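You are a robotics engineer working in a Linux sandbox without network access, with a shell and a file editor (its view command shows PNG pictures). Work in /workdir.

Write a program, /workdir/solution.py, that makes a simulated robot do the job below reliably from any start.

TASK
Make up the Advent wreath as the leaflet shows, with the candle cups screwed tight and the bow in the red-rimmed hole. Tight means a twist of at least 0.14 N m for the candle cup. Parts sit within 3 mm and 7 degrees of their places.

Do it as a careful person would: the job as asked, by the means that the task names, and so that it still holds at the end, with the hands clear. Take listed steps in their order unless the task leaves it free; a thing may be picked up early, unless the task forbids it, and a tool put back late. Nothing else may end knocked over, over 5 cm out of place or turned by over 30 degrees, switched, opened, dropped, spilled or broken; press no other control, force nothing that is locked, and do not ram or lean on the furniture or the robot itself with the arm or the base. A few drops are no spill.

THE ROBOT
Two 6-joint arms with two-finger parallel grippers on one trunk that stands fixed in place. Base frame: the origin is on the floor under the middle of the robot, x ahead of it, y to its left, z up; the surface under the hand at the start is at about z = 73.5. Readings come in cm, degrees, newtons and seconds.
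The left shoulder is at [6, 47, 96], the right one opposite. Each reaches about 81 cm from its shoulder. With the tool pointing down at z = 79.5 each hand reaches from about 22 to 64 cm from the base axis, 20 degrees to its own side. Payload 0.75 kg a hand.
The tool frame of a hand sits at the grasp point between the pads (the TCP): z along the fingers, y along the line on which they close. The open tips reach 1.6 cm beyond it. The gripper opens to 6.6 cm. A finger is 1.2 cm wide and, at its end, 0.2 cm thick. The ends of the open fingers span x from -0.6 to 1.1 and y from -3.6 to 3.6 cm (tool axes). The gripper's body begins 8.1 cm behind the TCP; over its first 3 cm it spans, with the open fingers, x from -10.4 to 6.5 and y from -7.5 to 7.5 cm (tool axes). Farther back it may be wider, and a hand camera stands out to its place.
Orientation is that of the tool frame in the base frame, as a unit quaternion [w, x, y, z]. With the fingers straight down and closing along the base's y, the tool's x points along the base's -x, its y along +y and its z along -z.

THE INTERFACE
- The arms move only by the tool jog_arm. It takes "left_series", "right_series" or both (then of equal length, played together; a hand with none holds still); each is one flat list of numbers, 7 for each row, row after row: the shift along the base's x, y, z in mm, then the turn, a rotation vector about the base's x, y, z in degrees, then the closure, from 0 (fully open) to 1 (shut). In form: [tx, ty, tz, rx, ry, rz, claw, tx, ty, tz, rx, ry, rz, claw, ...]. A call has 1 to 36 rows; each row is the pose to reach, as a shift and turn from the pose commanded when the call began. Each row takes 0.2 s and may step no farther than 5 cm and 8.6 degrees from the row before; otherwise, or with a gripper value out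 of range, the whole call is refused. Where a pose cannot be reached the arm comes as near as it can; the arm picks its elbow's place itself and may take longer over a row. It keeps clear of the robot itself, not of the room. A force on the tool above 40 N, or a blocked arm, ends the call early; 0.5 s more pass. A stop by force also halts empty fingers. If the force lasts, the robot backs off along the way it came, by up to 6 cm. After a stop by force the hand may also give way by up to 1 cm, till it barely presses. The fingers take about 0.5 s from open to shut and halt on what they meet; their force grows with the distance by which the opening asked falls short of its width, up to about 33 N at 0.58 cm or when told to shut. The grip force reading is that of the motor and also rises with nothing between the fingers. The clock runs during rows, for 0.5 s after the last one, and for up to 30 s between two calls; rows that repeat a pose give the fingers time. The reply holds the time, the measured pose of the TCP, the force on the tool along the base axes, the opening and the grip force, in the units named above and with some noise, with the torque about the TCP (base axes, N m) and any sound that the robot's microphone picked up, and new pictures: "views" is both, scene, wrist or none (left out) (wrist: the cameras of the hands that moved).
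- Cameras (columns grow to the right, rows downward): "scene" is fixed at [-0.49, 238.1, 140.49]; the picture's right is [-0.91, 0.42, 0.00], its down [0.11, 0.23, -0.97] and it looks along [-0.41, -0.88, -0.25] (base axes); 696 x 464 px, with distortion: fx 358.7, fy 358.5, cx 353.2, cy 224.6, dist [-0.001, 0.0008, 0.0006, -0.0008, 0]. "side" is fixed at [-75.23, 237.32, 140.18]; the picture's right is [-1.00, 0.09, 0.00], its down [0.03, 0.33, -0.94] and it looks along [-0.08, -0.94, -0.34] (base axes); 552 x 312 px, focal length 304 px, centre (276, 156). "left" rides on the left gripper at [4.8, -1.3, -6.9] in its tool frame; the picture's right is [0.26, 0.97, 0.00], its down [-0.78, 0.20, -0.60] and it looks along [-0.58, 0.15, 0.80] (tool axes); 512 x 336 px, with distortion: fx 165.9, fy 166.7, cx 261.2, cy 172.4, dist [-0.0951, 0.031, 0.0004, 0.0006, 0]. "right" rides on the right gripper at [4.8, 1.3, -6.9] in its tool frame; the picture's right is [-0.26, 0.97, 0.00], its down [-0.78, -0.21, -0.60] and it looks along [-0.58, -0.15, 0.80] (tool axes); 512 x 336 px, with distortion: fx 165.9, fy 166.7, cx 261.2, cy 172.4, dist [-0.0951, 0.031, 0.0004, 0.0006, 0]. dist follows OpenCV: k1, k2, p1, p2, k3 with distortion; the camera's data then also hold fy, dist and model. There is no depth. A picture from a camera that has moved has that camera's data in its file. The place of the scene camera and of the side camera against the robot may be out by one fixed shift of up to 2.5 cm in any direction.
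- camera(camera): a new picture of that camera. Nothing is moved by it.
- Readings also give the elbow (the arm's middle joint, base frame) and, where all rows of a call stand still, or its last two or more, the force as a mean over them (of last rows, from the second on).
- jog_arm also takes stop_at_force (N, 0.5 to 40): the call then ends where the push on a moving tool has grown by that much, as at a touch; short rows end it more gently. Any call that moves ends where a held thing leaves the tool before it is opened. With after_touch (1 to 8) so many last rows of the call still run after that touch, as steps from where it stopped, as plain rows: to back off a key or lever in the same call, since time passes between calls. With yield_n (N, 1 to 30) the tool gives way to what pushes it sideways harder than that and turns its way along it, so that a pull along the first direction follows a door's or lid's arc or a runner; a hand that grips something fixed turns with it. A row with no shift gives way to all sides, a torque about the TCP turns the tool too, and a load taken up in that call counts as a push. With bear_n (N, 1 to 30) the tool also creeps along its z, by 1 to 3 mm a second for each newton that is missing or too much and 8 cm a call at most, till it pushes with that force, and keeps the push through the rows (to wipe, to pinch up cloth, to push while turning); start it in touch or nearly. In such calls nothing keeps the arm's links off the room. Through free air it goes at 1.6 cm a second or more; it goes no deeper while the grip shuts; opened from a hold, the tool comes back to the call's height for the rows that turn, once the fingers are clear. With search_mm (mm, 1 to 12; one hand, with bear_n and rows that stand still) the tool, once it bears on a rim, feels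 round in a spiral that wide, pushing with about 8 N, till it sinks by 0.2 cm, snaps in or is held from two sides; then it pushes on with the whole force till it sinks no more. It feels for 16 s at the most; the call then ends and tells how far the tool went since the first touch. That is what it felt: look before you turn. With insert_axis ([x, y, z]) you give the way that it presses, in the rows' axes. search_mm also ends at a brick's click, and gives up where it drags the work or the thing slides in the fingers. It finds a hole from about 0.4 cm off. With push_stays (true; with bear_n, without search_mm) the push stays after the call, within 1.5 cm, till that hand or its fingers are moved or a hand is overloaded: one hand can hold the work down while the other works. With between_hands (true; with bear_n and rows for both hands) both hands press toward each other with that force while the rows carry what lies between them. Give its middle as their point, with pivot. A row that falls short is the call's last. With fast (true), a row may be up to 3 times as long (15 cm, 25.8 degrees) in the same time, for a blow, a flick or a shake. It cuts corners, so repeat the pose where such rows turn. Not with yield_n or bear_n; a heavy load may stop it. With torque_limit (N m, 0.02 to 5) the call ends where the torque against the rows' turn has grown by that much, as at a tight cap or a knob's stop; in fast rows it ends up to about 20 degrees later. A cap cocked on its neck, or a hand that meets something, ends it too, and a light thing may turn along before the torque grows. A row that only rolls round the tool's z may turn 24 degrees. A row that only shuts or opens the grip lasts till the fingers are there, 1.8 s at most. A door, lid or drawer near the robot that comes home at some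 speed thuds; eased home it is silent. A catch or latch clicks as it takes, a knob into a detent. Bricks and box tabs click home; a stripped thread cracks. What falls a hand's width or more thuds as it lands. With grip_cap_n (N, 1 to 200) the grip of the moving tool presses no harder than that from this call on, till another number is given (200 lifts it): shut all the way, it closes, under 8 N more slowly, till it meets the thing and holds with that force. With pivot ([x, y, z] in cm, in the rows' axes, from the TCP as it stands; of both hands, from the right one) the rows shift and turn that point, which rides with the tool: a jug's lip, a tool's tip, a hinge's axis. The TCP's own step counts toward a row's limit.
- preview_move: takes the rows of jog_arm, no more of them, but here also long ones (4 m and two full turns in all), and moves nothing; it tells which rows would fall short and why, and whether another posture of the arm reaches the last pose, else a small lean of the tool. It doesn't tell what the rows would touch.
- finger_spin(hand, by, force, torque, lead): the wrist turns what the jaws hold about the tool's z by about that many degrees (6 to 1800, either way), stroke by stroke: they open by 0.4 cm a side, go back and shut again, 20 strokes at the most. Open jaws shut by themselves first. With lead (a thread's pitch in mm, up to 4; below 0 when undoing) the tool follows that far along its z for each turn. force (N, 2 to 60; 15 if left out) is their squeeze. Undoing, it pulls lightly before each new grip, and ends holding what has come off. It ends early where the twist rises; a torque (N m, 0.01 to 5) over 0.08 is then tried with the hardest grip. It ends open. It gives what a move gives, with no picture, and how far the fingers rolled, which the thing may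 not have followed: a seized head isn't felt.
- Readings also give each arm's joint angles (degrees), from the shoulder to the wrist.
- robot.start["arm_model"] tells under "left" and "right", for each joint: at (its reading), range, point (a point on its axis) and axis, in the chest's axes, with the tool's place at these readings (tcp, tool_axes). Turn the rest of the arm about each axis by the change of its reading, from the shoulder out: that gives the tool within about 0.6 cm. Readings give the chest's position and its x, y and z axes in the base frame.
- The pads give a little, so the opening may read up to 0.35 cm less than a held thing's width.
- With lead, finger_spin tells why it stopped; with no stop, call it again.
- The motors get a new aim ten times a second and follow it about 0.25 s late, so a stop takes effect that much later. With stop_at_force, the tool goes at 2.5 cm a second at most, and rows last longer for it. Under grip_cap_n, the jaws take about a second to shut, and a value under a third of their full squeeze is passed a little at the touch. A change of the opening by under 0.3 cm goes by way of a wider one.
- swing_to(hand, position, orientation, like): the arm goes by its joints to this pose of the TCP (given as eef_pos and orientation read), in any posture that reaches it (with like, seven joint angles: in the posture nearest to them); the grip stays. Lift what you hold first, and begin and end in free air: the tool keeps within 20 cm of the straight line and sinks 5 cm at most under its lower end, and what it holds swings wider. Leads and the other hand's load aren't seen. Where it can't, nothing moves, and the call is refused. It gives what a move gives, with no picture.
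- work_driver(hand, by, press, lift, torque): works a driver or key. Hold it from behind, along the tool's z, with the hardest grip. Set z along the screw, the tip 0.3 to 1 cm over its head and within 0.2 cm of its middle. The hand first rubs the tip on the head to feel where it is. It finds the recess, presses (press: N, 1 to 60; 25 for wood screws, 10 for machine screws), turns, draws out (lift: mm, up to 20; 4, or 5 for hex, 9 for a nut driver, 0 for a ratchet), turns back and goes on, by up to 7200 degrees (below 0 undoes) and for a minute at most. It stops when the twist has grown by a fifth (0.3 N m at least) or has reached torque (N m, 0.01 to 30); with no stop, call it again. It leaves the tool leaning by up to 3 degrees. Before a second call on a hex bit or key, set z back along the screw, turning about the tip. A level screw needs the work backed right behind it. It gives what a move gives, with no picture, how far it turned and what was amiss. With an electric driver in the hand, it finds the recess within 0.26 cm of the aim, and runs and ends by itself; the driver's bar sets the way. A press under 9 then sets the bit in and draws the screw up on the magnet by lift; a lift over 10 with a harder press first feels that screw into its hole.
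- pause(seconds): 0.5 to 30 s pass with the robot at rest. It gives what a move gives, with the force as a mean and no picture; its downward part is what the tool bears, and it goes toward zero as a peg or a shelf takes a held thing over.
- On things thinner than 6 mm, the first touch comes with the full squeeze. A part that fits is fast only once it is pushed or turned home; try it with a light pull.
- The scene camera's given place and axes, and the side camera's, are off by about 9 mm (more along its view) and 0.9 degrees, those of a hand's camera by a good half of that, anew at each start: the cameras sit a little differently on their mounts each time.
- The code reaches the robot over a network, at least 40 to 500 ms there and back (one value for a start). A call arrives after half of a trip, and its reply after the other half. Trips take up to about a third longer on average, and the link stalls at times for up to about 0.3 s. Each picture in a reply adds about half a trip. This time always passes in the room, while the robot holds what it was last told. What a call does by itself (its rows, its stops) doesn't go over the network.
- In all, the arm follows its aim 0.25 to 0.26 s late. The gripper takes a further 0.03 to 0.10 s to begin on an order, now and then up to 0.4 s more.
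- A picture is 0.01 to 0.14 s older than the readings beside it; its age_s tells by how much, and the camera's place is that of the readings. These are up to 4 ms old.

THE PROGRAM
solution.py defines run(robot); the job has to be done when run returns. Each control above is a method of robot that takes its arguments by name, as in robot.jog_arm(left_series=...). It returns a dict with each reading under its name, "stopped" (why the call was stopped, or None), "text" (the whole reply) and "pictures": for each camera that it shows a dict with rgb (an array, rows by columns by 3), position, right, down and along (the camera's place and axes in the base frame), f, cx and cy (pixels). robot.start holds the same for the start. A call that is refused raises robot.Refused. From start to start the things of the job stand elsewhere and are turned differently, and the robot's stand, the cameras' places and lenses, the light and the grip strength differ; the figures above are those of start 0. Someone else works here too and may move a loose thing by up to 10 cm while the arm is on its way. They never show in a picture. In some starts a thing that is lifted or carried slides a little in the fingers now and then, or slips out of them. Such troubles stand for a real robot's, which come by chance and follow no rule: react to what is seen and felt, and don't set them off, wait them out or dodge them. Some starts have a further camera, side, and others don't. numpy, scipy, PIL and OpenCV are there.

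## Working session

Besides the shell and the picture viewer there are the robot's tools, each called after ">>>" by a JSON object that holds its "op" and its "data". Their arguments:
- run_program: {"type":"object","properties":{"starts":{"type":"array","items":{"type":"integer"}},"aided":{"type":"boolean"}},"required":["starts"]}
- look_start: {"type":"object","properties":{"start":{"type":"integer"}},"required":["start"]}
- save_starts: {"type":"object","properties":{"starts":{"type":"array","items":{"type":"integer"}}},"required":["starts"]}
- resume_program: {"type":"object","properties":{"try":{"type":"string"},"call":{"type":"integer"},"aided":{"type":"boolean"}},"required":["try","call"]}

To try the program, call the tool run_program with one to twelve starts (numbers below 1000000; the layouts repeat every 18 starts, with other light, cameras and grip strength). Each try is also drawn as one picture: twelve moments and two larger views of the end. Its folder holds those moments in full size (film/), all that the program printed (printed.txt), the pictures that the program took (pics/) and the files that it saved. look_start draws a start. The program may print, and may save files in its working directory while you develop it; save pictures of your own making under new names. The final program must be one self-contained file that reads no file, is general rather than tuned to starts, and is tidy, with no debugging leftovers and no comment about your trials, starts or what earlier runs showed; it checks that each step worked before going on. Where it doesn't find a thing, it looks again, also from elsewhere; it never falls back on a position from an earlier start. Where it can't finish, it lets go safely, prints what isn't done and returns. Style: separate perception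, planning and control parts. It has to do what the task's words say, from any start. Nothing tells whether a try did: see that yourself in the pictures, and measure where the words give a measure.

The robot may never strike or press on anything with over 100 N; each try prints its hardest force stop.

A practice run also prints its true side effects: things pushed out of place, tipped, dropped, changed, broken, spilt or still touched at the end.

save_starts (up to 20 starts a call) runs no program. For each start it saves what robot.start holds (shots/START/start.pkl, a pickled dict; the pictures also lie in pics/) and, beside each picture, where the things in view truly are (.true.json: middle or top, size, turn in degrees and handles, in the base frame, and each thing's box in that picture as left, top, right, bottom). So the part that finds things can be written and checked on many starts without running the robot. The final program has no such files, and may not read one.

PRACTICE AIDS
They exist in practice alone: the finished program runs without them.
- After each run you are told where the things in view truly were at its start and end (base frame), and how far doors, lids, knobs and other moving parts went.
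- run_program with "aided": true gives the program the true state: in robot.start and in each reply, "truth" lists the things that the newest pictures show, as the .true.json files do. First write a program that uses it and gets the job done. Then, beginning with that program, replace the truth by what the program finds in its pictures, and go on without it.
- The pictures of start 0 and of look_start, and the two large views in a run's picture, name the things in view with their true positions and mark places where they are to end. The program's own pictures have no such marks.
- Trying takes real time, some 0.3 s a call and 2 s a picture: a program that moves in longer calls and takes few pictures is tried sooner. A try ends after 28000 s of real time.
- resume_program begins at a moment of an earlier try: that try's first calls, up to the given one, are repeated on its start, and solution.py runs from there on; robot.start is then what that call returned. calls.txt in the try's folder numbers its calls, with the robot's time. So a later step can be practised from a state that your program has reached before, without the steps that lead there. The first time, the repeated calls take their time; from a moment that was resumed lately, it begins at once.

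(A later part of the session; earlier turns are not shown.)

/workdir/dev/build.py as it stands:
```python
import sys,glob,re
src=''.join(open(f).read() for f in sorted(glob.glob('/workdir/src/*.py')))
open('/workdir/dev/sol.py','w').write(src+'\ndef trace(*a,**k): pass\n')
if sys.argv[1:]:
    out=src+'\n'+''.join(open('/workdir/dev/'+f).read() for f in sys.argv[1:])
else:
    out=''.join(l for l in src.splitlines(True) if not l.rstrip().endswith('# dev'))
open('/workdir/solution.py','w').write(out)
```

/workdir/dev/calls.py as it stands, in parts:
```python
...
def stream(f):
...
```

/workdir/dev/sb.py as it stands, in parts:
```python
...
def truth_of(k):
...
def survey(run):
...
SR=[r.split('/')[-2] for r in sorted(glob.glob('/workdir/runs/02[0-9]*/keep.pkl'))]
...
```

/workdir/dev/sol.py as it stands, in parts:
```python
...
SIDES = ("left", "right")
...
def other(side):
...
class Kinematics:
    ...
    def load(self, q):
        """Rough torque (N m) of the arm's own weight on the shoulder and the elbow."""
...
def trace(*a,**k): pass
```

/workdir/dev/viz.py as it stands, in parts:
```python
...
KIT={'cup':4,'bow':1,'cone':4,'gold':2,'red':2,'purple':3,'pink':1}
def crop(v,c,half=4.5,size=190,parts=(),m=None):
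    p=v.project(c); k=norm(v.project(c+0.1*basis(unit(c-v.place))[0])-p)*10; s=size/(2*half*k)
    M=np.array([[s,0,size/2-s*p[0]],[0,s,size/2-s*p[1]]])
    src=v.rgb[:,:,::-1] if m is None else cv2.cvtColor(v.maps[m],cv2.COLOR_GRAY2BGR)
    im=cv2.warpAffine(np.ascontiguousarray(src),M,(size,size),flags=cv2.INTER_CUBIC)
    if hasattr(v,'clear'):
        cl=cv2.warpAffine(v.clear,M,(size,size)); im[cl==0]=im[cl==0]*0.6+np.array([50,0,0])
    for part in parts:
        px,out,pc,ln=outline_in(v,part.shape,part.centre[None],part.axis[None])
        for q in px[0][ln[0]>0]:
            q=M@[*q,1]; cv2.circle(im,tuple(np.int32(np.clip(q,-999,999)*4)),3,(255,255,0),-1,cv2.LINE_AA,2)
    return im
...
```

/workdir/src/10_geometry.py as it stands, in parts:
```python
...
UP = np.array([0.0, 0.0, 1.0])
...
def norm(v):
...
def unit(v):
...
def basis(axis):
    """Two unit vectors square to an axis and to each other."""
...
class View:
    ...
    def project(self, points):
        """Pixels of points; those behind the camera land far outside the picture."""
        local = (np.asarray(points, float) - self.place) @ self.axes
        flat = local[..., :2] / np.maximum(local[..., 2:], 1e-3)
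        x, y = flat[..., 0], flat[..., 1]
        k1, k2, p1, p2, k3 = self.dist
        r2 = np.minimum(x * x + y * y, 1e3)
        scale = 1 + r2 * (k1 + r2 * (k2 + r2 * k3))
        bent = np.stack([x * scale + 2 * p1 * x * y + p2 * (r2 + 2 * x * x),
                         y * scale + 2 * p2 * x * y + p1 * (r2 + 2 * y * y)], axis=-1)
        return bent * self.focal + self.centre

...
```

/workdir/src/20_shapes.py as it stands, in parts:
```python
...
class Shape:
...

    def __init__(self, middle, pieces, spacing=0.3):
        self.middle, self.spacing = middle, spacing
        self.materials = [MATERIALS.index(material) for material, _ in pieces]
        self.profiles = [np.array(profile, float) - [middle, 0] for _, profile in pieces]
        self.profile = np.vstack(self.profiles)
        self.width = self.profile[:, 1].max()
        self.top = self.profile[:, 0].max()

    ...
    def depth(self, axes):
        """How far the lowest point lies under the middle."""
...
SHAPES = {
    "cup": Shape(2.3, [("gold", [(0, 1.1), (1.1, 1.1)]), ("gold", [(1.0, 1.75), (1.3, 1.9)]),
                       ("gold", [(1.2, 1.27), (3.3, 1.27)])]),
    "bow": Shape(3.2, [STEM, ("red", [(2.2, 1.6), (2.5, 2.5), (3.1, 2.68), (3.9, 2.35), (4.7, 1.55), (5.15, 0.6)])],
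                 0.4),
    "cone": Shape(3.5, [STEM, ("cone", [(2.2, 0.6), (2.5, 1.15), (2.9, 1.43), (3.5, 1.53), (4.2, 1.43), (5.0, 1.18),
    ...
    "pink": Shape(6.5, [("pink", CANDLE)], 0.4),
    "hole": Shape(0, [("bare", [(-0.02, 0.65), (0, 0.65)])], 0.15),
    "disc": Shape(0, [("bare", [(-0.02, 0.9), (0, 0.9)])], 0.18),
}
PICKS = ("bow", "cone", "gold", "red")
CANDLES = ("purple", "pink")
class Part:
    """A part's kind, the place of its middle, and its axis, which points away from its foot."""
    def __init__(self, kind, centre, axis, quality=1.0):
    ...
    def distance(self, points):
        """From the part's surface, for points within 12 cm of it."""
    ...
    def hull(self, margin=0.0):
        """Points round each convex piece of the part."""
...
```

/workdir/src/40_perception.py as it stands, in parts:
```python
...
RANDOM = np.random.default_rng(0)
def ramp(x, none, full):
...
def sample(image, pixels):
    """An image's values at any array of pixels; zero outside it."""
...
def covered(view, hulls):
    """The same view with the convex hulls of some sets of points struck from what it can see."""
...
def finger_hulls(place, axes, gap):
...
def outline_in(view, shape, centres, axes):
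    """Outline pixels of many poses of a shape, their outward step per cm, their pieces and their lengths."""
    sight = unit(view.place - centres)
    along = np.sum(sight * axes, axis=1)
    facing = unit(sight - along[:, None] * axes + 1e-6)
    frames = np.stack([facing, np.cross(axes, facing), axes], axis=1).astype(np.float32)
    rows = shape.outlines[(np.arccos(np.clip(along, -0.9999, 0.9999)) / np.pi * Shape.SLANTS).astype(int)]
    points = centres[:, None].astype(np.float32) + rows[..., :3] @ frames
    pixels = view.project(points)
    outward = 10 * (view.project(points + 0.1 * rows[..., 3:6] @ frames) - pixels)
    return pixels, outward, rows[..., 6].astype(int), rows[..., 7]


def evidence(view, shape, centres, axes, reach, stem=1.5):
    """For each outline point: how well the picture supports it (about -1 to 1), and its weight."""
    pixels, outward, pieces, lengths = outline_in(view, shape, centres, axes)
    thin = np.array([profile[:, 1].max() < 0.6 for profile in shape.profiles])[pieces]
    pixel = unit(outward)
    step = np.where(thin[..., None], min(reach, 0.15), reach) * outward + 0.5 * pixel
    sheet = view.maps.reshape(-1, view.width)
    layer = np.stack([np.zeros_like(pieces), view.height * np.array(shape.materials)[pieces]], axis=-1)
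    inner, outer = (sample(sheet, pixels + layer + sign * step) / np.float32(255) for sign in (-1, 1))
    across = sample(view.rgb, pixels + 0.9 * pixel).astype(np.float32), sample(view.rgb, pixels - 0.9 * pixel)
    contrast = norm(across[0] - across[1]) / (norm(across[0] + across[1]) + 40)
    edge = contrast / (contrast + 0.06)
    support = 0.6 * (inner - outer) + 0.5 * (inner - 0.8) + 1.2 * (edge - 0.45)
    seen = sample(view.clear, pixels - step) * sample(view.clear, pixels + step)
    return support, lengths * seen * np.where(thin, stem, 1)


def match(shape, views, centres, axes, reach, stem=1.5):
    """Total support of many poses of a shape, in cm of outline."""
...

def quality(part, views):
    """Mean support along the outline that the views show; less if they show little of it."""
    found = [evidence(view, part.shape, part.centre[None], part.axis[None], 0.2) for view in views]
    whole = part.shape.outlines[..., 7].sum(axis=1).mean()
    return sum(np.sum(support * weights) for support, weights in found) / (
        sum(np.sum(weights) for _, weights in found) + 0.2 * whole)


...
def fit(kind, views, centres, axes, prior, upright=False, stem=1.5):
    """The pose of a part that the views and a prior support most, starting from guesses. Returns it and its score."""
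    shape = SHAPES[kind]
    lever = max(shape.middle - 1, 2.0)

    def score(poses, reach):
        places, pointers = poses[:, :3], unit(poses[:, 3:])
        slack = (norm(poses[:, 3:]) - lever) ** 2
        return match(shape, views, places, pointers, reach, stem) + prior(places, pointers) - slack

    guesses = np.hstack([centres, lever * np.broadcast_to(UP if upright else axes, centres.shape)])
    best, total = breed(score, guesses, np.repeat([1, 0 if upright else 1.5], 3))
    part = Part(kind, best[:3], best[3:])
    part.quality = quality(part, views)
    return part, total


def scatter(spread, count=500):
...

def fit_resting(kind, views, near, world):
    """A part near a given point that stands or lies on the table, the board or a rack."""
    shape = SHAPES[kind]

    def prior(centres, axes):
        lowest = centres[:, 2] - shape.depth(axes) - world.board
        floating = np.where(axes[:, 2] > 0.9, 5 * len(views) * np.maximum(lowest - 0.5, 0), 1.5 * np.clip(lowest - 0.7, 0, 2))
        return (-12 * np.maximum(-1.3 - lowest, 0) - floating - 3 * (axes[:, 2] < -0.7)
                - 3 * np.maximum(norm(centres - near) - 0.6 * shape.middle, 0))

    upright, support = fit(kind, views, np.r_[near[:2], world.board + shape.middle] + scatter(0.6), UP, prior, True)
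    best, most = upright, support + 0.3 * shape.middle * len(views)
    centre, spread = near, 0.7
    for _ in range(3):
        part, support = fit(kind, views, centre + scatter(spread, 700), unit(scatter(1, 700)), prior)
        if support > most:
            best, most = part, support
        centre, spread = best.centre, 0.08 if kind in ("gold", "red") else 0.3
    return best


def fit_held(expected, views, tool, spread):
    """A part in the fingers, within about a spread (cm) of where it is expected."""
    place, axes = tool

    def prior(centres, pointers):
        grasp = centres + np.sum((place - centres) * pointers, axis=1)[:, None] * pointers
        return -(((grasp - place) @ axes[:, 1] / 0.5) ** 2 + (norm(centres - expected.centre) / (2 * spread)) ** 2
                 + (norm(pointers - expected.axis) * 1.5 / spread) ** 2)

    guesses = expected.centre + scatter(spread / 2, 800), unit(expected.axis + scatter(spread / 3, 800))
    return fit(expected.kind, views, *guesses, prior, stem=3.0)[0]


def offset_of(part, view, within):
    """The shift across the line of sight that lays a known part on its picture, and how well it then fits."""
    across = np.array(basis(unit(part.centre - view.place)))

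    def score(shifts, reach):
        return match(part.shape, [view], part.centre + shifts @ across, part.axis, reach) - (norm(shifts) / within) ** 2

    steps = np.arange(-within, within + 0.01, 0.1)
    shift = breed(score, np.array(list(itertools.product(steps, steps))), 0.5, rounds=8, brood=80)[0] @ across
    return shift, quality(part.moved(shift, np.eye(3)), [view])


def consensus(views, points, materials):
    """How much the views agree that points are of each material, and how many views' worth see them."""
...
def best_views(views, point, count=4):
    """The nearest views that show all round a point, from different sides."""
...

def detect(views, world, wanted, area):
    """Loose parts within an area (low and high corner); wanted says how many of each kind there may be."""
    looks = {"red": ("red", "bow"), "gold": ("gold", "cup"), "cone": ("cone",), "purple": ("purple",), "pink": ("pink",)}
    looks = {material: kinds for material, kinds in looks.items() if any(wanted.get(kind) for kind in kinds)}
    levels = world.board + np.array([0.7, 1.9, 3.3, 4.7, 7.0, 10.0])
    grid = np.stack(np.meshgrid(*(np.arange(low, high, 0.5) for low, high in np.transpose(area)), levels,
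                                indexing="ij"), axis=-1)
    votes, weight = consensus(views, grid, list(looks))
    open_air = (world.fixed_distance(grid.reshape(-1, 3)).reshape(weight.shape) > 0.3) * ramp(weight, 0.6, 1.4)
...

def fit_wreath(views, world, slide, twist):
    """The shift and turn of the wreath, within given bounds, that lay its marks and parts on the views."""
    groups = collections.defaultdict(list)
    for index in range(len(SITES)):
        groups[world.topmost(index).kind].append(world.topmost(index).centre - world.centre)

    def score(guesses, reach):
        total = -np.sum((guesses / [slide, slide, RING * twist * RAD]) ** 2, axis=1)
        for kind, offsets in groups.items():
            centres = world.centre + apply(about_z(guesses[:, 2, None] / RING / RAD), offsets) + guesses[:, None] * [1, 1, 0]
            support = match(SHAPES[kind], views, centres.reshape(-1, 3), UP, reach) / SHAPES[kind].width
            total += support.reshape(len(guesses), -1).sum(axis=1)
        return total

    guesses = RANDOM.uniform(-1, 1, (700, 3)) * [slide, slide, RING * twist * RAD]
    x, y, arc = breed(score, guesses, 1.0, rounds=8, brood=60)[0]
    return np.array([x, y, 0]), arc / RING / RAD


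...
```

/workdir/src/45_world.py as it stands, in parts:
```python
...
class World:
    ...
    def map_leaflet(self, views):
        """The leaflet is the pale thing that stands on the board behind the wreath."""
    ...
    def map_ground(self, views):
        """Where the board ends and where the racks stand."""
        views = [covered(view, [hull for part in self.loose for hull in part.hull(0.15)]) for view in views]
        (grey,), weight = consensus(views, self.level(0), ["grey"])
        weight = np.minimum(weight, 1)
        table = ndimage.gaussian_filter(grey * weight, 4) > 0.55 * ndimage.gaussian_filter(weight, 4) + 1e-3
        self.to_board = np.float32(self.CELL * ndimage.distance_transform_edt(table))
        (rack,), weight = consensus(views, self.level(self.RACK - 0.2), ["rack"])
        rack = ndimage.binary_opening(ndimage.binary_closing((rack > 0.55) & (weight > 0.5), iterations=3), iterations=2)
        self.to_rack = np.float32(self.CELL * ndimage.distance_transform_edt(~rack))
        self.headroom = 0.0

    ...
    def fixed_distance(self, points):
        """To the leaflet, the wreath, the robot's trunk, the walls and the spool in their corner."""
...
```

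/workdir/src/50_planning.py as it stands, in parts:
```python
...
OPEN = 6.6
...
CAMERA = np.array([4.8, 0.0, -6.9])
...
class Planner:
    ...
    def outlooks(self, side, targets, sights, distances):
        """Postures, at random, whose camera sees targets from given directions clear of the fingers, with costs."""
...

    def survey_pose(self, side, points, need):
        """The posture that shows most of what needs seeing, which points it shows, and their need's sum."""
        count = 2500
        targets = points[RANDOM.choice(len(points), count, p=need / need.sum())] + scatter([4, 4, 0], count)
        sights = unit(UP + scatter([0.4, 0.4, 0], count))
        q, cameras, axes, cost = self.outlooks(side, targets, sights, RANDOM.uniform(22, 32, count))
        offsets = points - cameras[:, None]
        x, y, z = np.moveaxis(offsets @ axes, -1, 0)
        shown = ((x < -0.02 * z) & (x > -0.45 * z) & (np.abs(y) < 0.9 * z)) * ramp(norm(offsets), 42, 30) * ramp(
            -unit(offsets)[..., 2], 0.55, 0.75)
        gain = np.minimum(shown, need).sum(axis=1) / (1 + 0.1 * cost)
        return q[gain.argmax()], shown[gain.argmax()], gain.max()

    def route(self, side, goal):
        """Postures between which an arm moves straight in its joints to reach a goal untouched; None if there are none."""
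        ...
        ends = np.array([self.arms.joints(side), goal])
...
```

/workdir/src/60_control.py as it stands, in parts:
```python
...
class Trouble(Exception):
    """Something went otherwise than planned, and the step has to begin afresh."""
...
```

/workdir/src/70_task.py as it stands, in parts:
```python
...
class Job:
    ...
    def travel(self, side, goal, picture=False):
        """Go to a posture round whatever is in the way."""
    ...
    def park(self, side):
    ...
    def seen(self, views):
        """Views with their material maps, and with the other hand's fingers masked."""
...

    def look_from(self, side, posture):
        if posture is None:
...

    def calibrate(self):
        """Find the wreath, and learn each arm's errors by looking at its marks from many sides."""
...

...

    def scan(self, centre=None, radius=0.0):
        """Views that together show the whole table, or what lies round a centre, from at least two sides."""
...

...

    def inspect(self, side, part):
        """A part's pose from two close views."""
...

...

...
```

View /workdir/view/s.png

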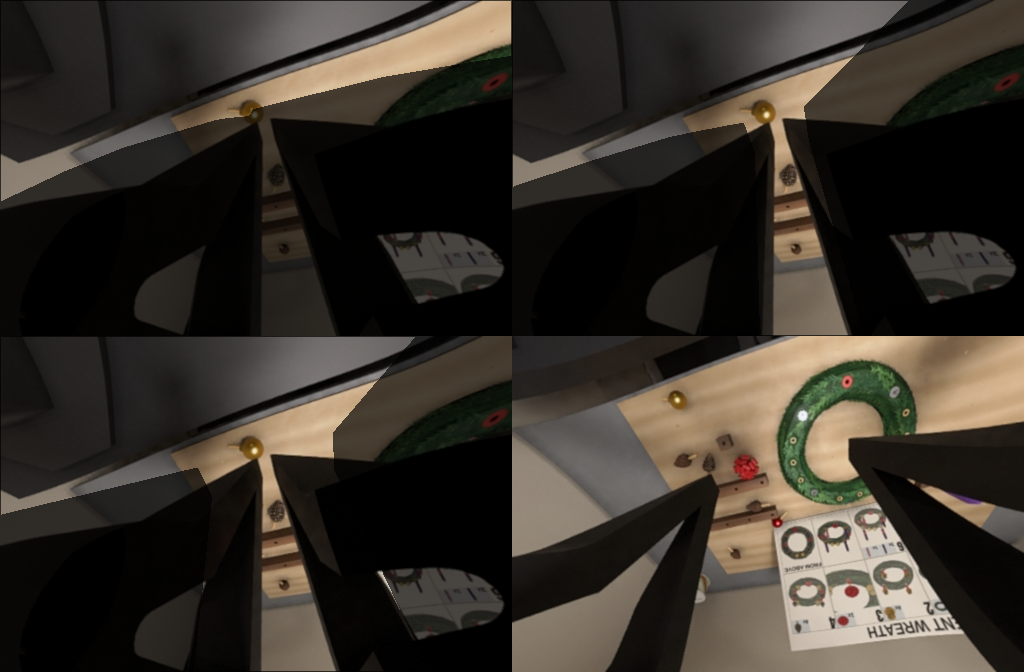

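```bash
cd /workdir; python3 - <<'EOF'
import re
def sub(f,a,b,n=1):
    s=open(f).read(); assert s.count(a)>=1,(f,a); open(f,'w').write(s.replace(a,b) if n==0 else s.replace(a,b,n))
sub('src/10_geometry.py','r2 = np.minimum(x * x + y * y, 1e3)','r2 = np.minimum(x * x + y * y, 4.0)')
f='src/40_perception.py'
sub(f,'''    return pixels, outward, rows[..., 6].astype(int), rows[..., 7]
''','''    return pixels, outward, rows[..., 6].astype(int), rows[..., 7], rows[..., 2] + shape.middle
''')
sub(f,'''    """For each outline point: how well the picture supports it (about -1 to 1), and its weight."""
    pixels, outward, pieces, lengths = outline_in(view, shape, centres, axes)
''','''    """For each outline point: how well the picture supports it (about -1 to 1), and its weight.
    The end that goes into a hole counts stem times as much."""
    pixels, outward, pieces, lengths, heights = outline_in(view, shape, centres, axes)
''')
sub(f,'lengths * seen * np.where(thin, stem, 1)','lengths * seen * np.where(heights < shape.shank, stem, 1)')
sub(f,'''def quality(part, views):
    """Mean support along the outline that the views show; less if they show little of it."""
    found = [evidence(view, part.shape, part.centre[None], part.axis[None], 0.2) for view in views]
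''','''def quality(part, views, stem=1.5):
    """Mean support along the outline that the views show; less if they show little of it."""
    found = [evidence(view, part.shape, part.centre[None], part.axis[None], 0.2, stem) for view in views]
''')
sub(f,'part.quality = quality(part, views)','part.quality = quality(part, views, min(stem, 1.5))')
s=open(f).read()
a=s.index('def fit_resting'); b=s.index('def fit_held')
s=s[:a]+'''def among(view, kind, near, rivals):
    """A view of a part near a point, less the rivals that hide it or that it can't be told from."""
    material = SHAPES[kind].materials[-1]
    return covered(view, [hull for rival in rivals for hull in rival.hull(0.1) if norm(rival.centre - near) < 20 and (
        rival.shape.materials[-1] == material or norm(rival.centre - view.place) < norm(near - view.place))])


def fit_resting(kind, views, near, world, rivals):
    """A part near a given point and among some rivals, which lies anyhow or stands upright, maybe in a hole."""
    shape = SHAPES[kind]
    views = [among(view, kind, near, rivals) for view in views]
    rivals = [rival for rival in rivals if norm(rival.centre - near) < 10]

    def prior(centres, axes):
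        lowest = centres[:, 2] - shape.depth(axes) - world.board
        floating = np.where(axes[:, 2] > 0.999, 5 * len(views) * np.clip(lowest - 0.9, 0, 0.6), 1.5 * np.clip(lowest - 0.7, 0, 2))
        toppling = 2 * len(views) * ramp(axes[:, 2], 0.7, 0.87) * (axes[:, 2] < 0.999)
        crowding = sum(np.maximum(0.8 * shape.width - rival.distance(centres), 0) for rival in rivals)
        return (-12 * np.maximum(-1.3 - lowest, 0) - floating - toppling - 3 * (axes[:, 2] < -0.7) - 8 * crowding
                - 3 * np.maximum(norm(centres - near) - 0.6 * shape.middle, 0))

    best, most = fit(kind, views, np.r_[near[:2], world.board + shape.middle] + scatter(0.7), UP, prior, True, 0)
    most += 0.3 * shape.middle * len(views)
    centre, spread = near, 0.7
    for _ in range(3):
        part, support = fit(kind, views, centre + scatter(spread, 700), unit(scatter(1, 700)), prior)
        if support > most:
            best, most = part, support
        centre, spread = best.centre, 0.08 if kind in ("gold", "red") else 0.3
    return best


'''+s[b:]
s=s.replace('''    across = np.array(basis(unit(part.centre - view.place)))

    def score(shifts, reach):
        return match(part.shape, [view], part.centre + shifts @ across, part.axis, reach) - (norm(shifts) / within) ** 2
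''','''    across, stem = np.array(basis(unit(part.centre - view.place))), 1.5 * (part.tilt > 1)

    def score(shifts, reach):
        support = match(part.shape, [view], part.centre + shifts @ across, part.axis, reach, stem)
        return support - (norm(shifts) / within) ** 2
''').replace('return shift, quality(part.moved(shift, np.eye(3)), [view])','return shift, quality(part.moved(shift, np.eye(3)), [view], stem)')
s=s.replace('support = match(SHAPES[kind], views, centres.reshape(-1, 3), UP, reach) / SHAPES[kind].width','support = match(SHAPES[kind], views, centres.reshape(-1, 3), UP, reach, 0) / SHAPES[kind].width')
a=s.index('def detect'); b=s.index('def fit_wreath')
s=s[:a]+'''LOOKS = {"red": ("red", "bow"), "gold": ("gold", "cup"), "cone": ("cone",), "purple": ("purple",), "pink": ("pink",)}


def without(views, parts, margin=0.25):
    return [covered(view, [hull for part in parts for hull in part.hull(margin)]) for view in views]


def sightings_of(views, world, kinds, area):
    """Kinds and points at which the views agree on a part's material, within an area (low and high corner)."""
    looks = {material: [kind for kind in alike if kind in kinds] for material, alike in LOOKS.items()}
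    levels = world.board + np.array([0.7, 1.9, 3.3, 4.7, 7.0, 10.0])
    grid = np.stack(np.meshgrid(*(np.arange(low, high, 0.5) for low, high in np.transpose(area)), levels,
                                indexing="ij"), axis=-1)
    votes, weight = consensus(views, grid, list(looks))
    open_air = (world.fixed_distance(grid.reshape(-1, 3)).reshape(weight.shape) > 0.3) * ramp(weight, 0.5, 1.2)
    for (material, alike), vote in zip(looks.items(), votes):
        vote = ndimage.gaussian_filter(vote * open_air, (1.3, 1.3, 0))
        vote[..., -2] = 1.2 * vote[..., -3:].mean(axis=-1) * (material in CANDLES)
        vote[..., -1] = 0
        peaks = (vote == ndimage.maximum_filter(vote, (5, 5, 11))) & (vote > 0.25)
        points = grid[peaks][np.argsort(-vote[peaks])][:5 + 2 * sum(kinds[kind] for kind in alike)]
        yield from itertools.product(alike, points)


def detect(views, world, wanted, area):
    """Loose parts within an area that the world doesn't know yet; wanted counts how many of each kind there may be."""

    def fitted(kind, point, rivals):
        near = best_views(views, point, 6 if kind in CANDLES else 5)
        return fit_resting(kind, near, point, world, rivals) if len(near) > 1 else Part(kind, point, UP, 0)

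    parts = []
    for least in (0.5, 0.4, 0.33):
        known = world.parts() + parts
        lacking = wanted - collections.Counter(part.kind for part in parts)
        if not lacking:
            break
        found = [fitted(kind, point, known) for kind, point in sightings_of(without(views, known), world, lacking, area)
                 if all(part.distance(point) > 0.3 for part in known)]
        for part in sorted(found, key=lambda part: -part.quality):
            apart = all(max(rival.distance(part.centre), part.distance(rival.centre)) > 0.5 for rival in known + parts)
            if part.quality > least and apart and sum(rival.kind == part.kind for rival in parts) < wanted[part.kind]:
                parts.append(part)
    for index, part in enumerate(parts):
        parts[index] = fitted(part.kind, part.centre, world.parts() + parts[:index] + parts[index + 1:])
    return [part for part in parts if part.quality > 0.3]


def showing(view, points, places=None, axes=None):
    """How well a view shows some points or, with tool poses, how well like views from there would."""
    if places is None:
        places, axes = view.tool[0][None], view.tool[1][None]
    turns = axes @ view.tool[1].T
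    moved = view.tool[0] + (points - places[:, None]) @ turns
    sights = (view.place - moved) @ np.swapaxes(turns, 1, 2)
    clear = sample(cv2.erode(view.clear, np.ones((19, 19), np.uint8), borderValue=0), view.project(moved))
    return clear * ramp(norm(sights), 42, 28) * ramp(unit(sights)[..., 2], 0.5, 0.7), unit(sights)


def novelty(sights, earlier):
    """How much views along some sights add to earlier ones, given as what they showed and their sights."""
    fresh = 1.0
    for shown, theirs in earlier:
        fresh = fresh * (1 - 0.8 * shown * ramp(np.sum(sights * theirs, axis=-1), 0.87, 0.985))
    return fresh


def hints(views, world, points):
    """How much some points' surroundings look as if a part lay there that the world doesn't know."""
    (*colours, cone), _ = consensus(without(views, world.parts(), 0.5), world.level(1.6)[::2, ::2],
                                    ["red", "gold", "purple", "pink", "cone"])
    level = world.level(1.6)[::2, ::2]
    vote = np.maximum(sum(colours), 0.8 * cone) * (world.fixed_distance(level.reshape(-1, 3)) > 1).reshape(cone.shape)
    vote = ndimage.maximum_filter(ndimage.gaussian_filter(vote, 1.5), 9)
    return ramp(sample(np.float32(vote), (points[:, 1::-1] - world.area[0, ::-1]) / (2 * world.CELL)), 0.2, 0.4)


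'''+s[b:]
open(f,'w').write(s)
sub('src/20_shapes.py','''    def __init__(self, middle, pieces, spacing=0.3):
        self.middle, self.spacing = middle, spacing
''','''    def __init__(self, middle, pieces, spacing=0.3, shank=2.3):
        self.middle, self.spacing, self.shank = middle, spacing, shank
''')
sub('src/20_shapes.py','("gold", [(1.2, 1.27), (3.3, 1.27)])]),','("gold", [(1.2, 1.27), (3.3, 1.27)])], shank=-1),')
sub('src/20_shapes.py','(0, 0.65)])], 0.15)','(0, 0.65)])], 0.15, -1)')
sub('src/20_shapes.py','(0, 0.9)])], 0.18)','(0, 0.9)])], 0.18, -1)')
sub('src/45_world.py','views = [covered(view, [hull for part in self.loose for hull in part.hull(0.15)]) for view in views]','views = without(views, self.loose, 0.15)')
sub('dev/viz.py','px,out,pc,ln=outline_in','px,out,pc,ln,hh=outline_in')
EOF
cd dev; python3 build.py tr.py; cat > sb2.py <<'EOF'
from sb import *
import collections,multiprocessing as mp
def remask(v):
    v.clear=np.ones_like(v.clear); return covered(v,finger_hulls(*v.tool,v.gap))
def one(run):
    V,W,T=survey(run); V=[remask(v) for v in V]; t=time.time(); W.loose=[]; W.loose=detect(V,W,collections.Counter(KIT),W.area)
    out,extra,e,s=score(W,T); return '%s %ds n %d/%d err %.2f %s minq %s'%(run,time.time()-t,len(W.loose),len(T),e,out,sorted((round(float(p.quality),2),p.kind) for p in W.loose)[:2])
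if __name__=='__main__':
    with mp.Pool(2) as P:
        for r in P.imap(one,sys.argv[1:] or [r for r in SR if r.startswith('023')]): print(r,flush=True)
EOF
export OMP_NUM_THREADS=1 OPENBLAS_NUM_THREADS=1; time python3 sb2.py
```

```text
023_start1 49s n 16/16 err 0.30 ['MISS cone [44.0, -38.2, 75.7] t50'] minq [(0.42, 'cone'), (0.46, 'cone')]
023_start11 29s n 16/16 err 0.21 ['MISS gold [63.6, -27.8, 75.6] t70'] minq [(0.56, 'cone'), (0.57, 'cone')]
023_start2 39s n 17/16 err 0.51 ['BAD gold [47.0, -23.3, 77.0] t25 got t0 d0.5 q0.90'] minq [(0.44, 'cone'), (0.46, 'purple')]
023_start3 32s n 17/15 err 0.47 ['BAD cone [46.5, -52.7, 75.0] t94 got t94 d1.3 q0.70'] minq [(0.58, 'cup'), (0.61, 'cone')]
023_start4 32s n 17/16 err 0.43 ['BAD red [29.8, -27.8, 75.6] t70 got t50 d0.8 q0.83', 'BAD gold [57.9, -32.1, 75.6] t71 got t45 d1.5 q0.64'] minq [(0.47, 'red'), (0.5, 'cone')]
023_start5 39s n 15/16 err 0.28 ['MISS cone [55.3, -37.8, 78.0] t2', 'MISS gold [60.1, -22.9, 75.6] t70'] minq [(0.33, 'cone'), (0.43, 'bow')]
023_start6 35s n 14/16 err 0.15 ['MISS cone [55.6, -47.2, 75.3] t118', 'MISS red [57.0, -24.9, 75.6] t70', 'MISS gold [69.5, -24.7, 75.6] t70'] minq [(0.55, 'cone'), (0.62, 'cone')]
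023_start7 27s n 14/16 err 0.29 ['MISS cone [37.7, -30.8, 75.9] t94', 'MISS red [50.9, -40.0, 75.6] t70'] minq [(0.51, 'red'), (0.54, 'cup')]
023_start8 33s n 16/16 err 0.42 ['MISS cone [63.3, -29.0, 75.9] t94'] minq [(0.48, 'cone'), (0.48, 'cone')]
023_start9 42s n 15/16 err 0.47 ['MISS cone [50.3, -46.8, 75.0] t94'] minq [(0.36, 'cone'), (0.44, 'cone')]
real	3m14.926s
user	6m5.440s
sys	0m1.310s
```

```bash
cd /workdir; cat > dev/ed.py <<'EOF'
def sub(f,a,b):
    f='/workdir/'+f; s=open(f).read(); assert s.count(a)==1,(f,a,s.count(a)); open(f,'w').write(s.replace(a,b))
def block(f,start,end,new):
    f='/workdir/'+f; s=open(f).read(); a=s.index(start); b=s.index(end,a+1) if end else len(s); open(f,'w').write(s[:a]+new+s[b:])
P='src/40_perception.py'; W='src/45_world.py'; L='src/50_planning.py'; C='src/60_control.py'; T='src/70_task.py'; S='src/20_shapes.py'
EOF
cd dev; python3 - <<'EOF'
from ed import *
sub(P,"toppling = 2 * len(views) * ramp(axes[:, 2], 0.7, 0.87) * (axes[:, 2] < 0.999)","toppling = 2 * len(views) * ramp(axes[:, 2], *steep) * (axes[:, 2] < 0.999)")
sub(P,"    rivals = [rival for rival in rivals if norm(rival.centre - near) < 10]\n","    rivals = [rival for rival in rivals if norm(rival.centre - near) < 10]\n    steep = (0.95, 0.99) if kind in PICKS else (0.7, 0.87)\n")
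block(L,"    def survey_pose","    def route",'''    def survey_pose(self, side, like, points, need, earlier):
        """The posture whose view, like a given one, adds most to earlier ones of what needs seeing; and how much."""
        count = 3000
        targets = points[RANDOM.choice(len(points), count, p=need / need.sum())] + scatter([6, 6, 0], count)
        sights = unit(UP + scatter([0.45, 0.45, 0], count))
        q, cameras, axes, cost = self.outlooks(side, targets, sights, RANDOM.uniform(20, 30, count))
        live = np.argsort(cost)[:900]
        shown, sights = showing(like, points, cameras[live] - axes[live] @ CAMERA, axes[live])
        gain = np.nan_to_num(np.minimum(shown * novelty(sights, earlier), need).sum(axis=1) / (1 + 0.1 * cost[live]))
        return q[live[gain.argmax()]], gain.max()

''')
block(T,"    def scan","    def inspect",'''    def scan(self, views, centre=None, radius=0.0):
        """Add to some views till they show the table, or what lies round a centre, and all that looks like an unknown
        part from several sides."""
        world, views = self.world, list(views)
        points = world.level(1.5)[::12, ::12].reshape(-1, 3)
        reaches = np.array([norm((points - self.kinematics[side].shoulder)[:, :2]) for side in SIDES])
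        wanted = (reaches.min(axis=0) < 74) & (world.fixed_distance(points + 4 * UP) > 0)
        if centre is not None:
            wanted &= norm((points - centre)[:, :2]) < radius
        for index, side in enumerate(SIDES):
            mine = points[wanted & (reaches.argmin(axis=0) == index)]
            for _ in range(20 * (len(mine) > 3)):
                earlier, need = [], 1.3 + (2.7 * hints(views, world, mine) if views else np.zeros(len(mine)))
                for view in views:
                    shown, sights = showing(view, mine)
                    need = np.maximum(need - (shown * novelty(sights, earlier))[0], 0)
                    earlier += [(shown, sights)] * bool(shown.any())
                if need.sum() < 4:
                    break
                self.park(other(side))
                posture, gain = self.planner.survey_pose(side, self.open_views[side], mine, need, earlier)
                trace("    scan", side, round(need.sum()), round(gain), len(mine))  # dev
                if gain < 3 + 0.012 * len(mine):
                    break
                views.append(self.look_from(side, posture, OPEN))
        return views

    def missing(self):
        known = self.world.parts() + [held for held in self.arms.held.values() if held is not None]
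        return KIT - collections.Counter(part.kind for part in known)

    def survey(self, views):
        """Map the table and find all the parts."""
        world = self.world
        views = self.scan(views)
        world.map_leaflet(views)
        world.loose = detect(views, world, KIT, world.area)
        trace("survey0", len(views), self.missing(), keep=(views, copy.deepcopy(world)))  # dev
        if self.missing():
            views += self.search()
        world.map_ground(views)
        trace("survey", len(views), self.missing(), keep=(views, copy.deepcopy(world)))  # dev

    def search(self, centre=None, radius=14.0):
        """Look afresh for the parts that aren't accounted for, round a centre or everywhere. Returns the views."""
        views = self.scan([], centre, radius)
        if views:
            self.world.loose += detect(views, self.world, self.missing(), self.world.area)
        trace("search", centre, len(views), self.missing(), keep=(views, copy.deepcopy(self.world)))  # dev
        return views

''')
block(T,"    def look_from","    def calibrate",'''    def look_from(self, side, posture, gap=0.6):
        if posture is None:
            raise Trouble("nowhere to look from")
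        self.arms.claw[side] = 1 - gap / OPEN
        self.travel(side, posture, picture=True)
        return self.seen(self.arms.views())[side]

''')
EOF
grep -n "gap(side)" ../src/50_planning.py; python3 - <<'EOF'
import pickle,numpy as np
for k in (0,5,11):
    s=pickle.load(open(f'/workdir/shots/{k}/start.pkl','rb')); print(s['left_finger_gap'],s['right_finger_gap'],list(s['pictures']))
EOF
```

```text
83:        (theirs,), radii = self.body(side, self.arms.joints(side)[None], self.arms.gap(side), self.arms.held[side])
233:            room = self.clearance(side, q[live], self.arms.gap(side))
262:        arm, gap, held = self.arms.kinematics[side], self.arms.gap(side), self.arms.held[side]
6.62 6.63 ['scene', 'right', 'left', 'side']
6.62 6.6 ['scene', 'right', 'left', 'side']
6.59 6.6 ['scene', 'right', 'left', 'side']
```

```bash
cd /workdir/runs; for r in 023_start1 023_start2 023_start3 023_start4; do echo == $r; grep -E "turned|more|span" $r/dev.log | cut -c1-170 | tail -13; done; cat 023_start4/printed.txt | tail -5; ls 023_start4
```

```text
== 023_start1
[124]     turned 11 110 121 False twist [0.01 0.09 0.12] gap 2.57 25.90 [-0.22 -0.27  0.07] 
[129]     turned 11 110 244 False twist [0.22 0.06 0.08] gap 2.57 25.30 [-0.3  -0.26 -0.02] 
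[134]     turned 11 110 366 False twist [0.14 0.12 0.04] gap 2.56 25.70 [-0.29 -0.14 -0.07] 
[139]     turned 11 110 489 False twist [0.05 0.12 0.04] gap 2.54 25.90 [-0.28 -0.04 -0.09] 
[143]     turned 11 0 500 False twist [0.01 0.2  0.2 ] gap 2.54 26.00 [0.03 0.04 0.02] 
[145]     more 18.0 0.12 0.05 ([32.3, -3.2, 79.2], -64.0, 0) ([40.9, 5.2, 76.3], -91.0, 0) 
[147]     more 14.7 0.08 0.02 ([32.3, -3.2, 79.2], -67.0, 0) ([40.9, 5.2, 76.3], -91.0, 0) 
[149]     more 11.3 0.10 0.08 ([32.3, -3.2, 79.2], -71.0, 0) ([40.9, 5.2, 76.3], -91.0, 0) 
[151]     more 8.0 0.07 -0.00 ([32.3, -3.2, 79.2], -74.0, 0) ([40.9, 5.2, 76.3], -91.0, 0) 
[153]     more 4.4 0.03 0.02 ([32.3, -3.2, 79.2], -78.0, 0) ([40.9, 5.2, 76.3], -91.0, 0) 
[155]     more 0.7 0.06 -0.03 ([32.3, -3.2, 79.2], -81.0, 0) ([40.9, 5.2, 76.3], -91.0, 0) 
[157]     more -2.7 0.03 -0.01 ([32.3, -3.2, 79.2], -84.0, 0) None 
[159]     more -6.0 -0.00 0.01 ([32.3, -3.2, 79.2], -88.0, 0) None 
== 023_start2
== 023_start3
[174]     turned 11 110 608 False twist [0.06 0.14 0.14] gap 2.57 24.90 [-0.02  0.16 -0.14] 
[179]     turned 11 109 730 False twist [0.07 0.12 0.15] gap 2.53 24.60 [-0.01  0.21  0.03] 
[184]     turned 11 110 851 False twist [0.06 0.13 0.17] gap 2.55 24.80 [-0.02  0.38 -0.16] 
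[189]     turned 11 109 973 False twist [0.11 0.13 0.12] gap 2.53 25.20 [ 0.05  0.23 -0.03] 
[194]     turned 11 109 1094 False twist [0.1  0.07 0.28] gap 2.53 24.70 [ 0.01  0.25 -0.2 ] 
[200]     more 54.4 0.37 0.34 ([33.7, 9.1, 79.1], 131.0, 0) ([41.8, 0.3, 76.3], -92.0, 0) 
[202]     more 51.4 0.30 0.27 ([33.7, 9.1, 79.1], 129.0, 0) ([41.8, 0.3, 76.3], -92.0, 0) 
[204]     more 48.8 0.35 0.31 ([33.7, 9.1, 79.1], 127.0, 0) ([41.8, 0.3, 76.3], -92.0, 0) 
[206]     more 45.5 0.28 0.28 ([33.7, 9.1, 79.1], 126.0, 0) ([41.8, 0.3, 76.3], -92.0, 0) 
[208]     more 42.7 0.30 0.28 ([33.7, 9.1, 79.1], 126.0, 0) ([41.8, 0.3, 76.3], -92.0, 0) 
[210]     more 39.8 0.26 0.34 ([33.7, 9.1, 79.1], 126.0, 0) ([41.8, 0.3, 76.3], -92.0, 0) 
[212]     more 37.5 0.43 0.41 ([33.7, 9.1, 79.1], 124.0, 0) ([41.8, 0.3, 76.3], -92.0, 0) 
[214]     more 35.0 0.43 0.41 ([33.7, 9.1, 79.1], 122.0, 0) ([41.8, 0.3, 76.3], -92.0, 0) 
== 023_start4
[120]     span (np.int64(-85), np.int64(45)) lean 18.00 2.15 [-0.05 -0.06 -0.03] [ 41.43  48.07  64.2   10.16  52.37 -46.91] 
[127]     turned 12 110 122 False twist [ 0.08 -0.01 -0.08] gap 2.65 30.50 [-0.1   0.04 -0.05] 
[132]     turned 11 110 244 False twist [ 0.03 -0.08 -0.08] gap 2.66 29.60 [-0.02  0.02 -0.07] 
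[137]     turned 12 110 367 False twist [ 0.01 -0.08 -0.08] gap 2.64 30.10 [-0.07 -0.04 -0.12] 
[143]     turned 12 109 489 False twist [ 0.01 -0.04 -0.08] gap 2.61 30.30 [-0.07 -0.01 -0.17] 
[148]     turned 12 109 611 False twist [ 0.01 -0.08 -0.04] gap 2.60 30.10 [ 0.02 -0.06 -0.19] 
[153]     turned 11 110 733 False twist [-0.01 -0.08 -0.05] gap 2.60 30.00 [-0.01 -0.05 -0.15] 
[158]     turned 12 110 856 False twist [ 0.02 -0.04 -0.03] gap 2.59 30.50 [ 0.11 -0.04 -0.04] 
[163]     turned 11 110 978 False twist [-0.06  0.   -0.05] gap 2.60 29.90 [ 0.01 -0.17 -0.29] 
[168]     turned 12 100 1090 True twist [ 0.04 -0.03 -0.32] gap 2.60 29.90 [ 0.09 -0.13 -0.23] 
[170]     more -77.7 0.32 0.30 ([48.5, -4.8, 79.1], 151.0, 0) None 
calls.pkl
calls.txt
dev.log
film
film.png
keep.pkl
pics
printed.txt
solution.py
```

```bash
cd /workdir/dev; cat calls.py | head -30; cat > v4.py <<'EOF'
from calls import stream
import numpy as np,re
from scipy.spatial.transform import Rotation as R
for run in ['022_start1','022_start2','022_start3','022_start4','023_start1','023_start3','023_start4']:
    C=stream(f'/workdir/runs/{run}/calls.pkl'); A=[];B=[];D=[]
    def tw(i,side):
        r=C[i][3]; q=r[side+'_orientation']; return -np.dot(r[side+'_wrist_torque'],R.from_quat([*q[1:],q[0]]).as_matrix()[:,2])
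    for i,c in enumerate(C):
        if c[2].get('torque_limit')==0.3:
            side='left' if 'left_series' in c[2] else 'right'; A.append(tw(i-2,side)); B.append(tw(i,side)); D.append(tw(i+1,side))
    if A: print(run,'\n open',np.round(A,2),'\n t1  ',np.round(B,2),'\n t2  ',np.round(D,2))
EOF
python3 v4.py; grep -h "    true" ../runs/023*/dev.log | cut -c1-80 | head -30; python3 - <<'EOF'
from sb import *
for k in range(18):
    T=truth_of(k); print(k,[(t['centre'],t['tilt']) for t in T if 'cup' in t['name'] and t['tilt']>3],[ (t['centre'],t['tilt']) for t in T if 'bow' in t['name']])
EOF
```

```text
from sol import *
import pickle
np.set_printoptions(precision=2,suppress=True,linewidth=220)
def stream(f):
    out=[]
    with open(f,'rb') as h:
        while True:
            try: out.append(pickle.load(h))
            except EOFError: return out
ST=pickle.load(open('/workdir/shots/0/start.pkl','rb'))
KIN={s:Kinematics(ST,s) for s in SIDES}
def joints(r,s):
    q=np.array(r[s+'_joint angles'],float)[Kinematics.MOVING]
    place,_,piv,sp=KIN[s].chain(q); J=np.cross(sp,place-piv).T*RAD; miss=np.array(r[s+'_eef_pos'])-place
    return q+J.T@np.linalg.solve(J@J.T+0.1*np.eye(3),miss)
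def tau(r,s):
    q=joints(r,s); place,_,piv,sp=KIN[s].chain(q)
    return np.cross(sp,place-piv)@np.array(r[s+'_wrist_force'])/100+sp@np.array(r[s+'_wrist_torque'])
def show(C,a,b,s):
    for n,name,kw,r,*_ in C[a-1:b]:
        p=C[n-2][3]; ser=kw.get(s+'_series')
        if ser is None: continue
        row=np.array(ser[-7:-1]); q0=joints(p,s); place,_,piv,sp=KIN[s].chain(q0)
        J=np.vstack([np.cross(sp,place-piv).T*RAD*10,sp.T]); dq=np.linalg.solve(J,row)
        f=lambda v,k='%5.2f':' '.join(k%x for x in v)
        print(n,len(ser)//7,'cmd',f(row[:3],'%5.1f'),'got',f(10*(np.array(r[s+'_eef_pos'])-p[s+'_eef_pos']),'%5.1f'),'| dqc',f(dq[:5]),'| dq',f((joints(r,s)-q0)[:5]),'| tau',f(tau(r,s)[:5]))
    print(q0)
023_start1 
 open [0.12 0.11 0.13 0.13 0.12] 
 t1   [0.13 0.09 0.15 0.14 0.21] 
 t2   [0.1  0.06 0.02 0.02 0.15]
023_start3 
 open [0.07 0.   0.06 0.05 0.09 0.15 0.1  0.06 0.04] 
 t1   [0.12 0.09 0.1  0.17 0.14 0.12 0.13 0.13 0.07] 
 t2   [0.17 0.19 0.08 0.16 0.13 0.15 0.16 0.13 0.29]
023_start4 
 open [0.1  0.07 0.08 0.11 0.11 0.09 0.08 0.06 0.13] 
 t1   [-0.   -0.08 -0.07 -0.03 -0.07 -0.07 -0.03  0.01 -0.02] 
 t2   [-0.09 -0.09 -0.09 -0.09 -0.05 -0.06 -0.04 -0.05 -0.32]
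[162]     true ([32.3, -3.2, 79.2], -88.0, 0) None 
[255]     true ([32.1, -3.0, 85.3], 106.0, 0) None 
[122]     true ([29.0, -0.7, 77.8], -79.0, 0) ([40.9, -0.4, 76.3], -88.0, 0) 
[211]     true ([45.8, -11.3, 78.4], 135.0, 0) None 
[318]     true ([41.3, -12.3, 78.1], -64.0, 0) None 
[217]     true ([33.7, 9.1, 79.1], 122.0, 0) ([41.8, 0.3, 76.3], -92.0, 0) 
[309]     true ([33.7, 9.1, 85.1], -121.0, 0) ([41.8, 0.3, 76.3], -92.0, 0) 
[173]     true ([48.5, -4.8, 79.1], 151.0, 0) None 
[255]     true ([48.5, -4.7, 85.1], -6.0, 0) None 
[144]     true ([29.1, -3.4, 77.8], -74.0, 0) ([41.0, -1.8, 76.3], -83.0, 0) 
[411]     true ([39.4, 10.1, 78.1], -170.0, 0) ([40.9, -1.8, 76.3], -82.0, 0) 
[116]     true ([45.6, -11.1, 78.4], 15.0, 0) None 
[287]     true ([28.8, -1.2, 77.8], -62.0, 0) ([40.8, -0.7, 76.3], -87.0, 0) 
[389]     true ([52.4, 2.3, 78.1], -166.0, 0) None 
[125]     true ([52.9, -2.5, 78.1], -168.0, 0) ([41.1, 0.0, 76.3], -90.0, 0) 
[214]     true ([36.6, -11.1, 78.4], -68.0, 0) None 
[338]     true ([29.5, 1.5, 79.1], -93.0, 43) ([41.1, 0.0, 76.3], -90.0, 0) 
[132]     true ([41.1, -12.0, 78.1], -54.0, 0) None 
[316]     true ([36.6, 11.1, 78.4], 120.0, 0) ([41.1, 0.0, 76.3], -90.0, 0) 
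[520]     true ([52.7, -2.8, 78.1], 166.0, 0) None 
[330]     true ([40.3, 11.7, 78.1], -125.0, 0) ([40.7, -0.3, 76.3], -88.0, 0) 
[411]     true ([28.7, -2.0, 77.8], -116.0, 0) ([40.6, -1.0, 76.3], -85.0, 0) 
0 [] [([29.2, -33.8, 77.0], 0)]
1 [([50.7, 50.8, 75.3], 52)] [([30.9, -14.5, 77.0], 0)]
2 [] [([37.1, -23.5, 76.2], 48)]
3 [([40.4, 45.7, 75.3], 53), ([54.7, 45.6, 75.3], 53)] [([35.4, -31.7, 76.2], 47)]
4 [] [([29.3, -23.9, 76.2], 48)]
5 [] [([47.5, -22.0, 76.2], 47)]
6 [] [([27.1, -31.9, 77.0], 0)]
7 [([52.9, 46.4, 75.3], 52)] [([39.5, -22.1, 77.0], 0)]
8 [] [([27.5, -20.7, 77.0], 0)]
9 [] [([37.5, -28.5, 76.3], 47)]
10 [([39.5, 45.6, 75.3], 53)] [([32.9, -20.9, 77.0], 0)]
11 [] [([50.6, -35.9, 76.3], 47)]
12 [] [([27.6, -28.7, 77.0], 0)]
13 [] [([62.7, -25.4, 76.2], 47)]
14 [] [([27.6, -25.0, 77.0], 0)]
15 [] [([33.9, -36.2, 77.0], 0)]
16 [] [([31.5, -45.7, 76.3], 47)]
17 [] [([46.3, -43.3, 77.0], 0)]
```

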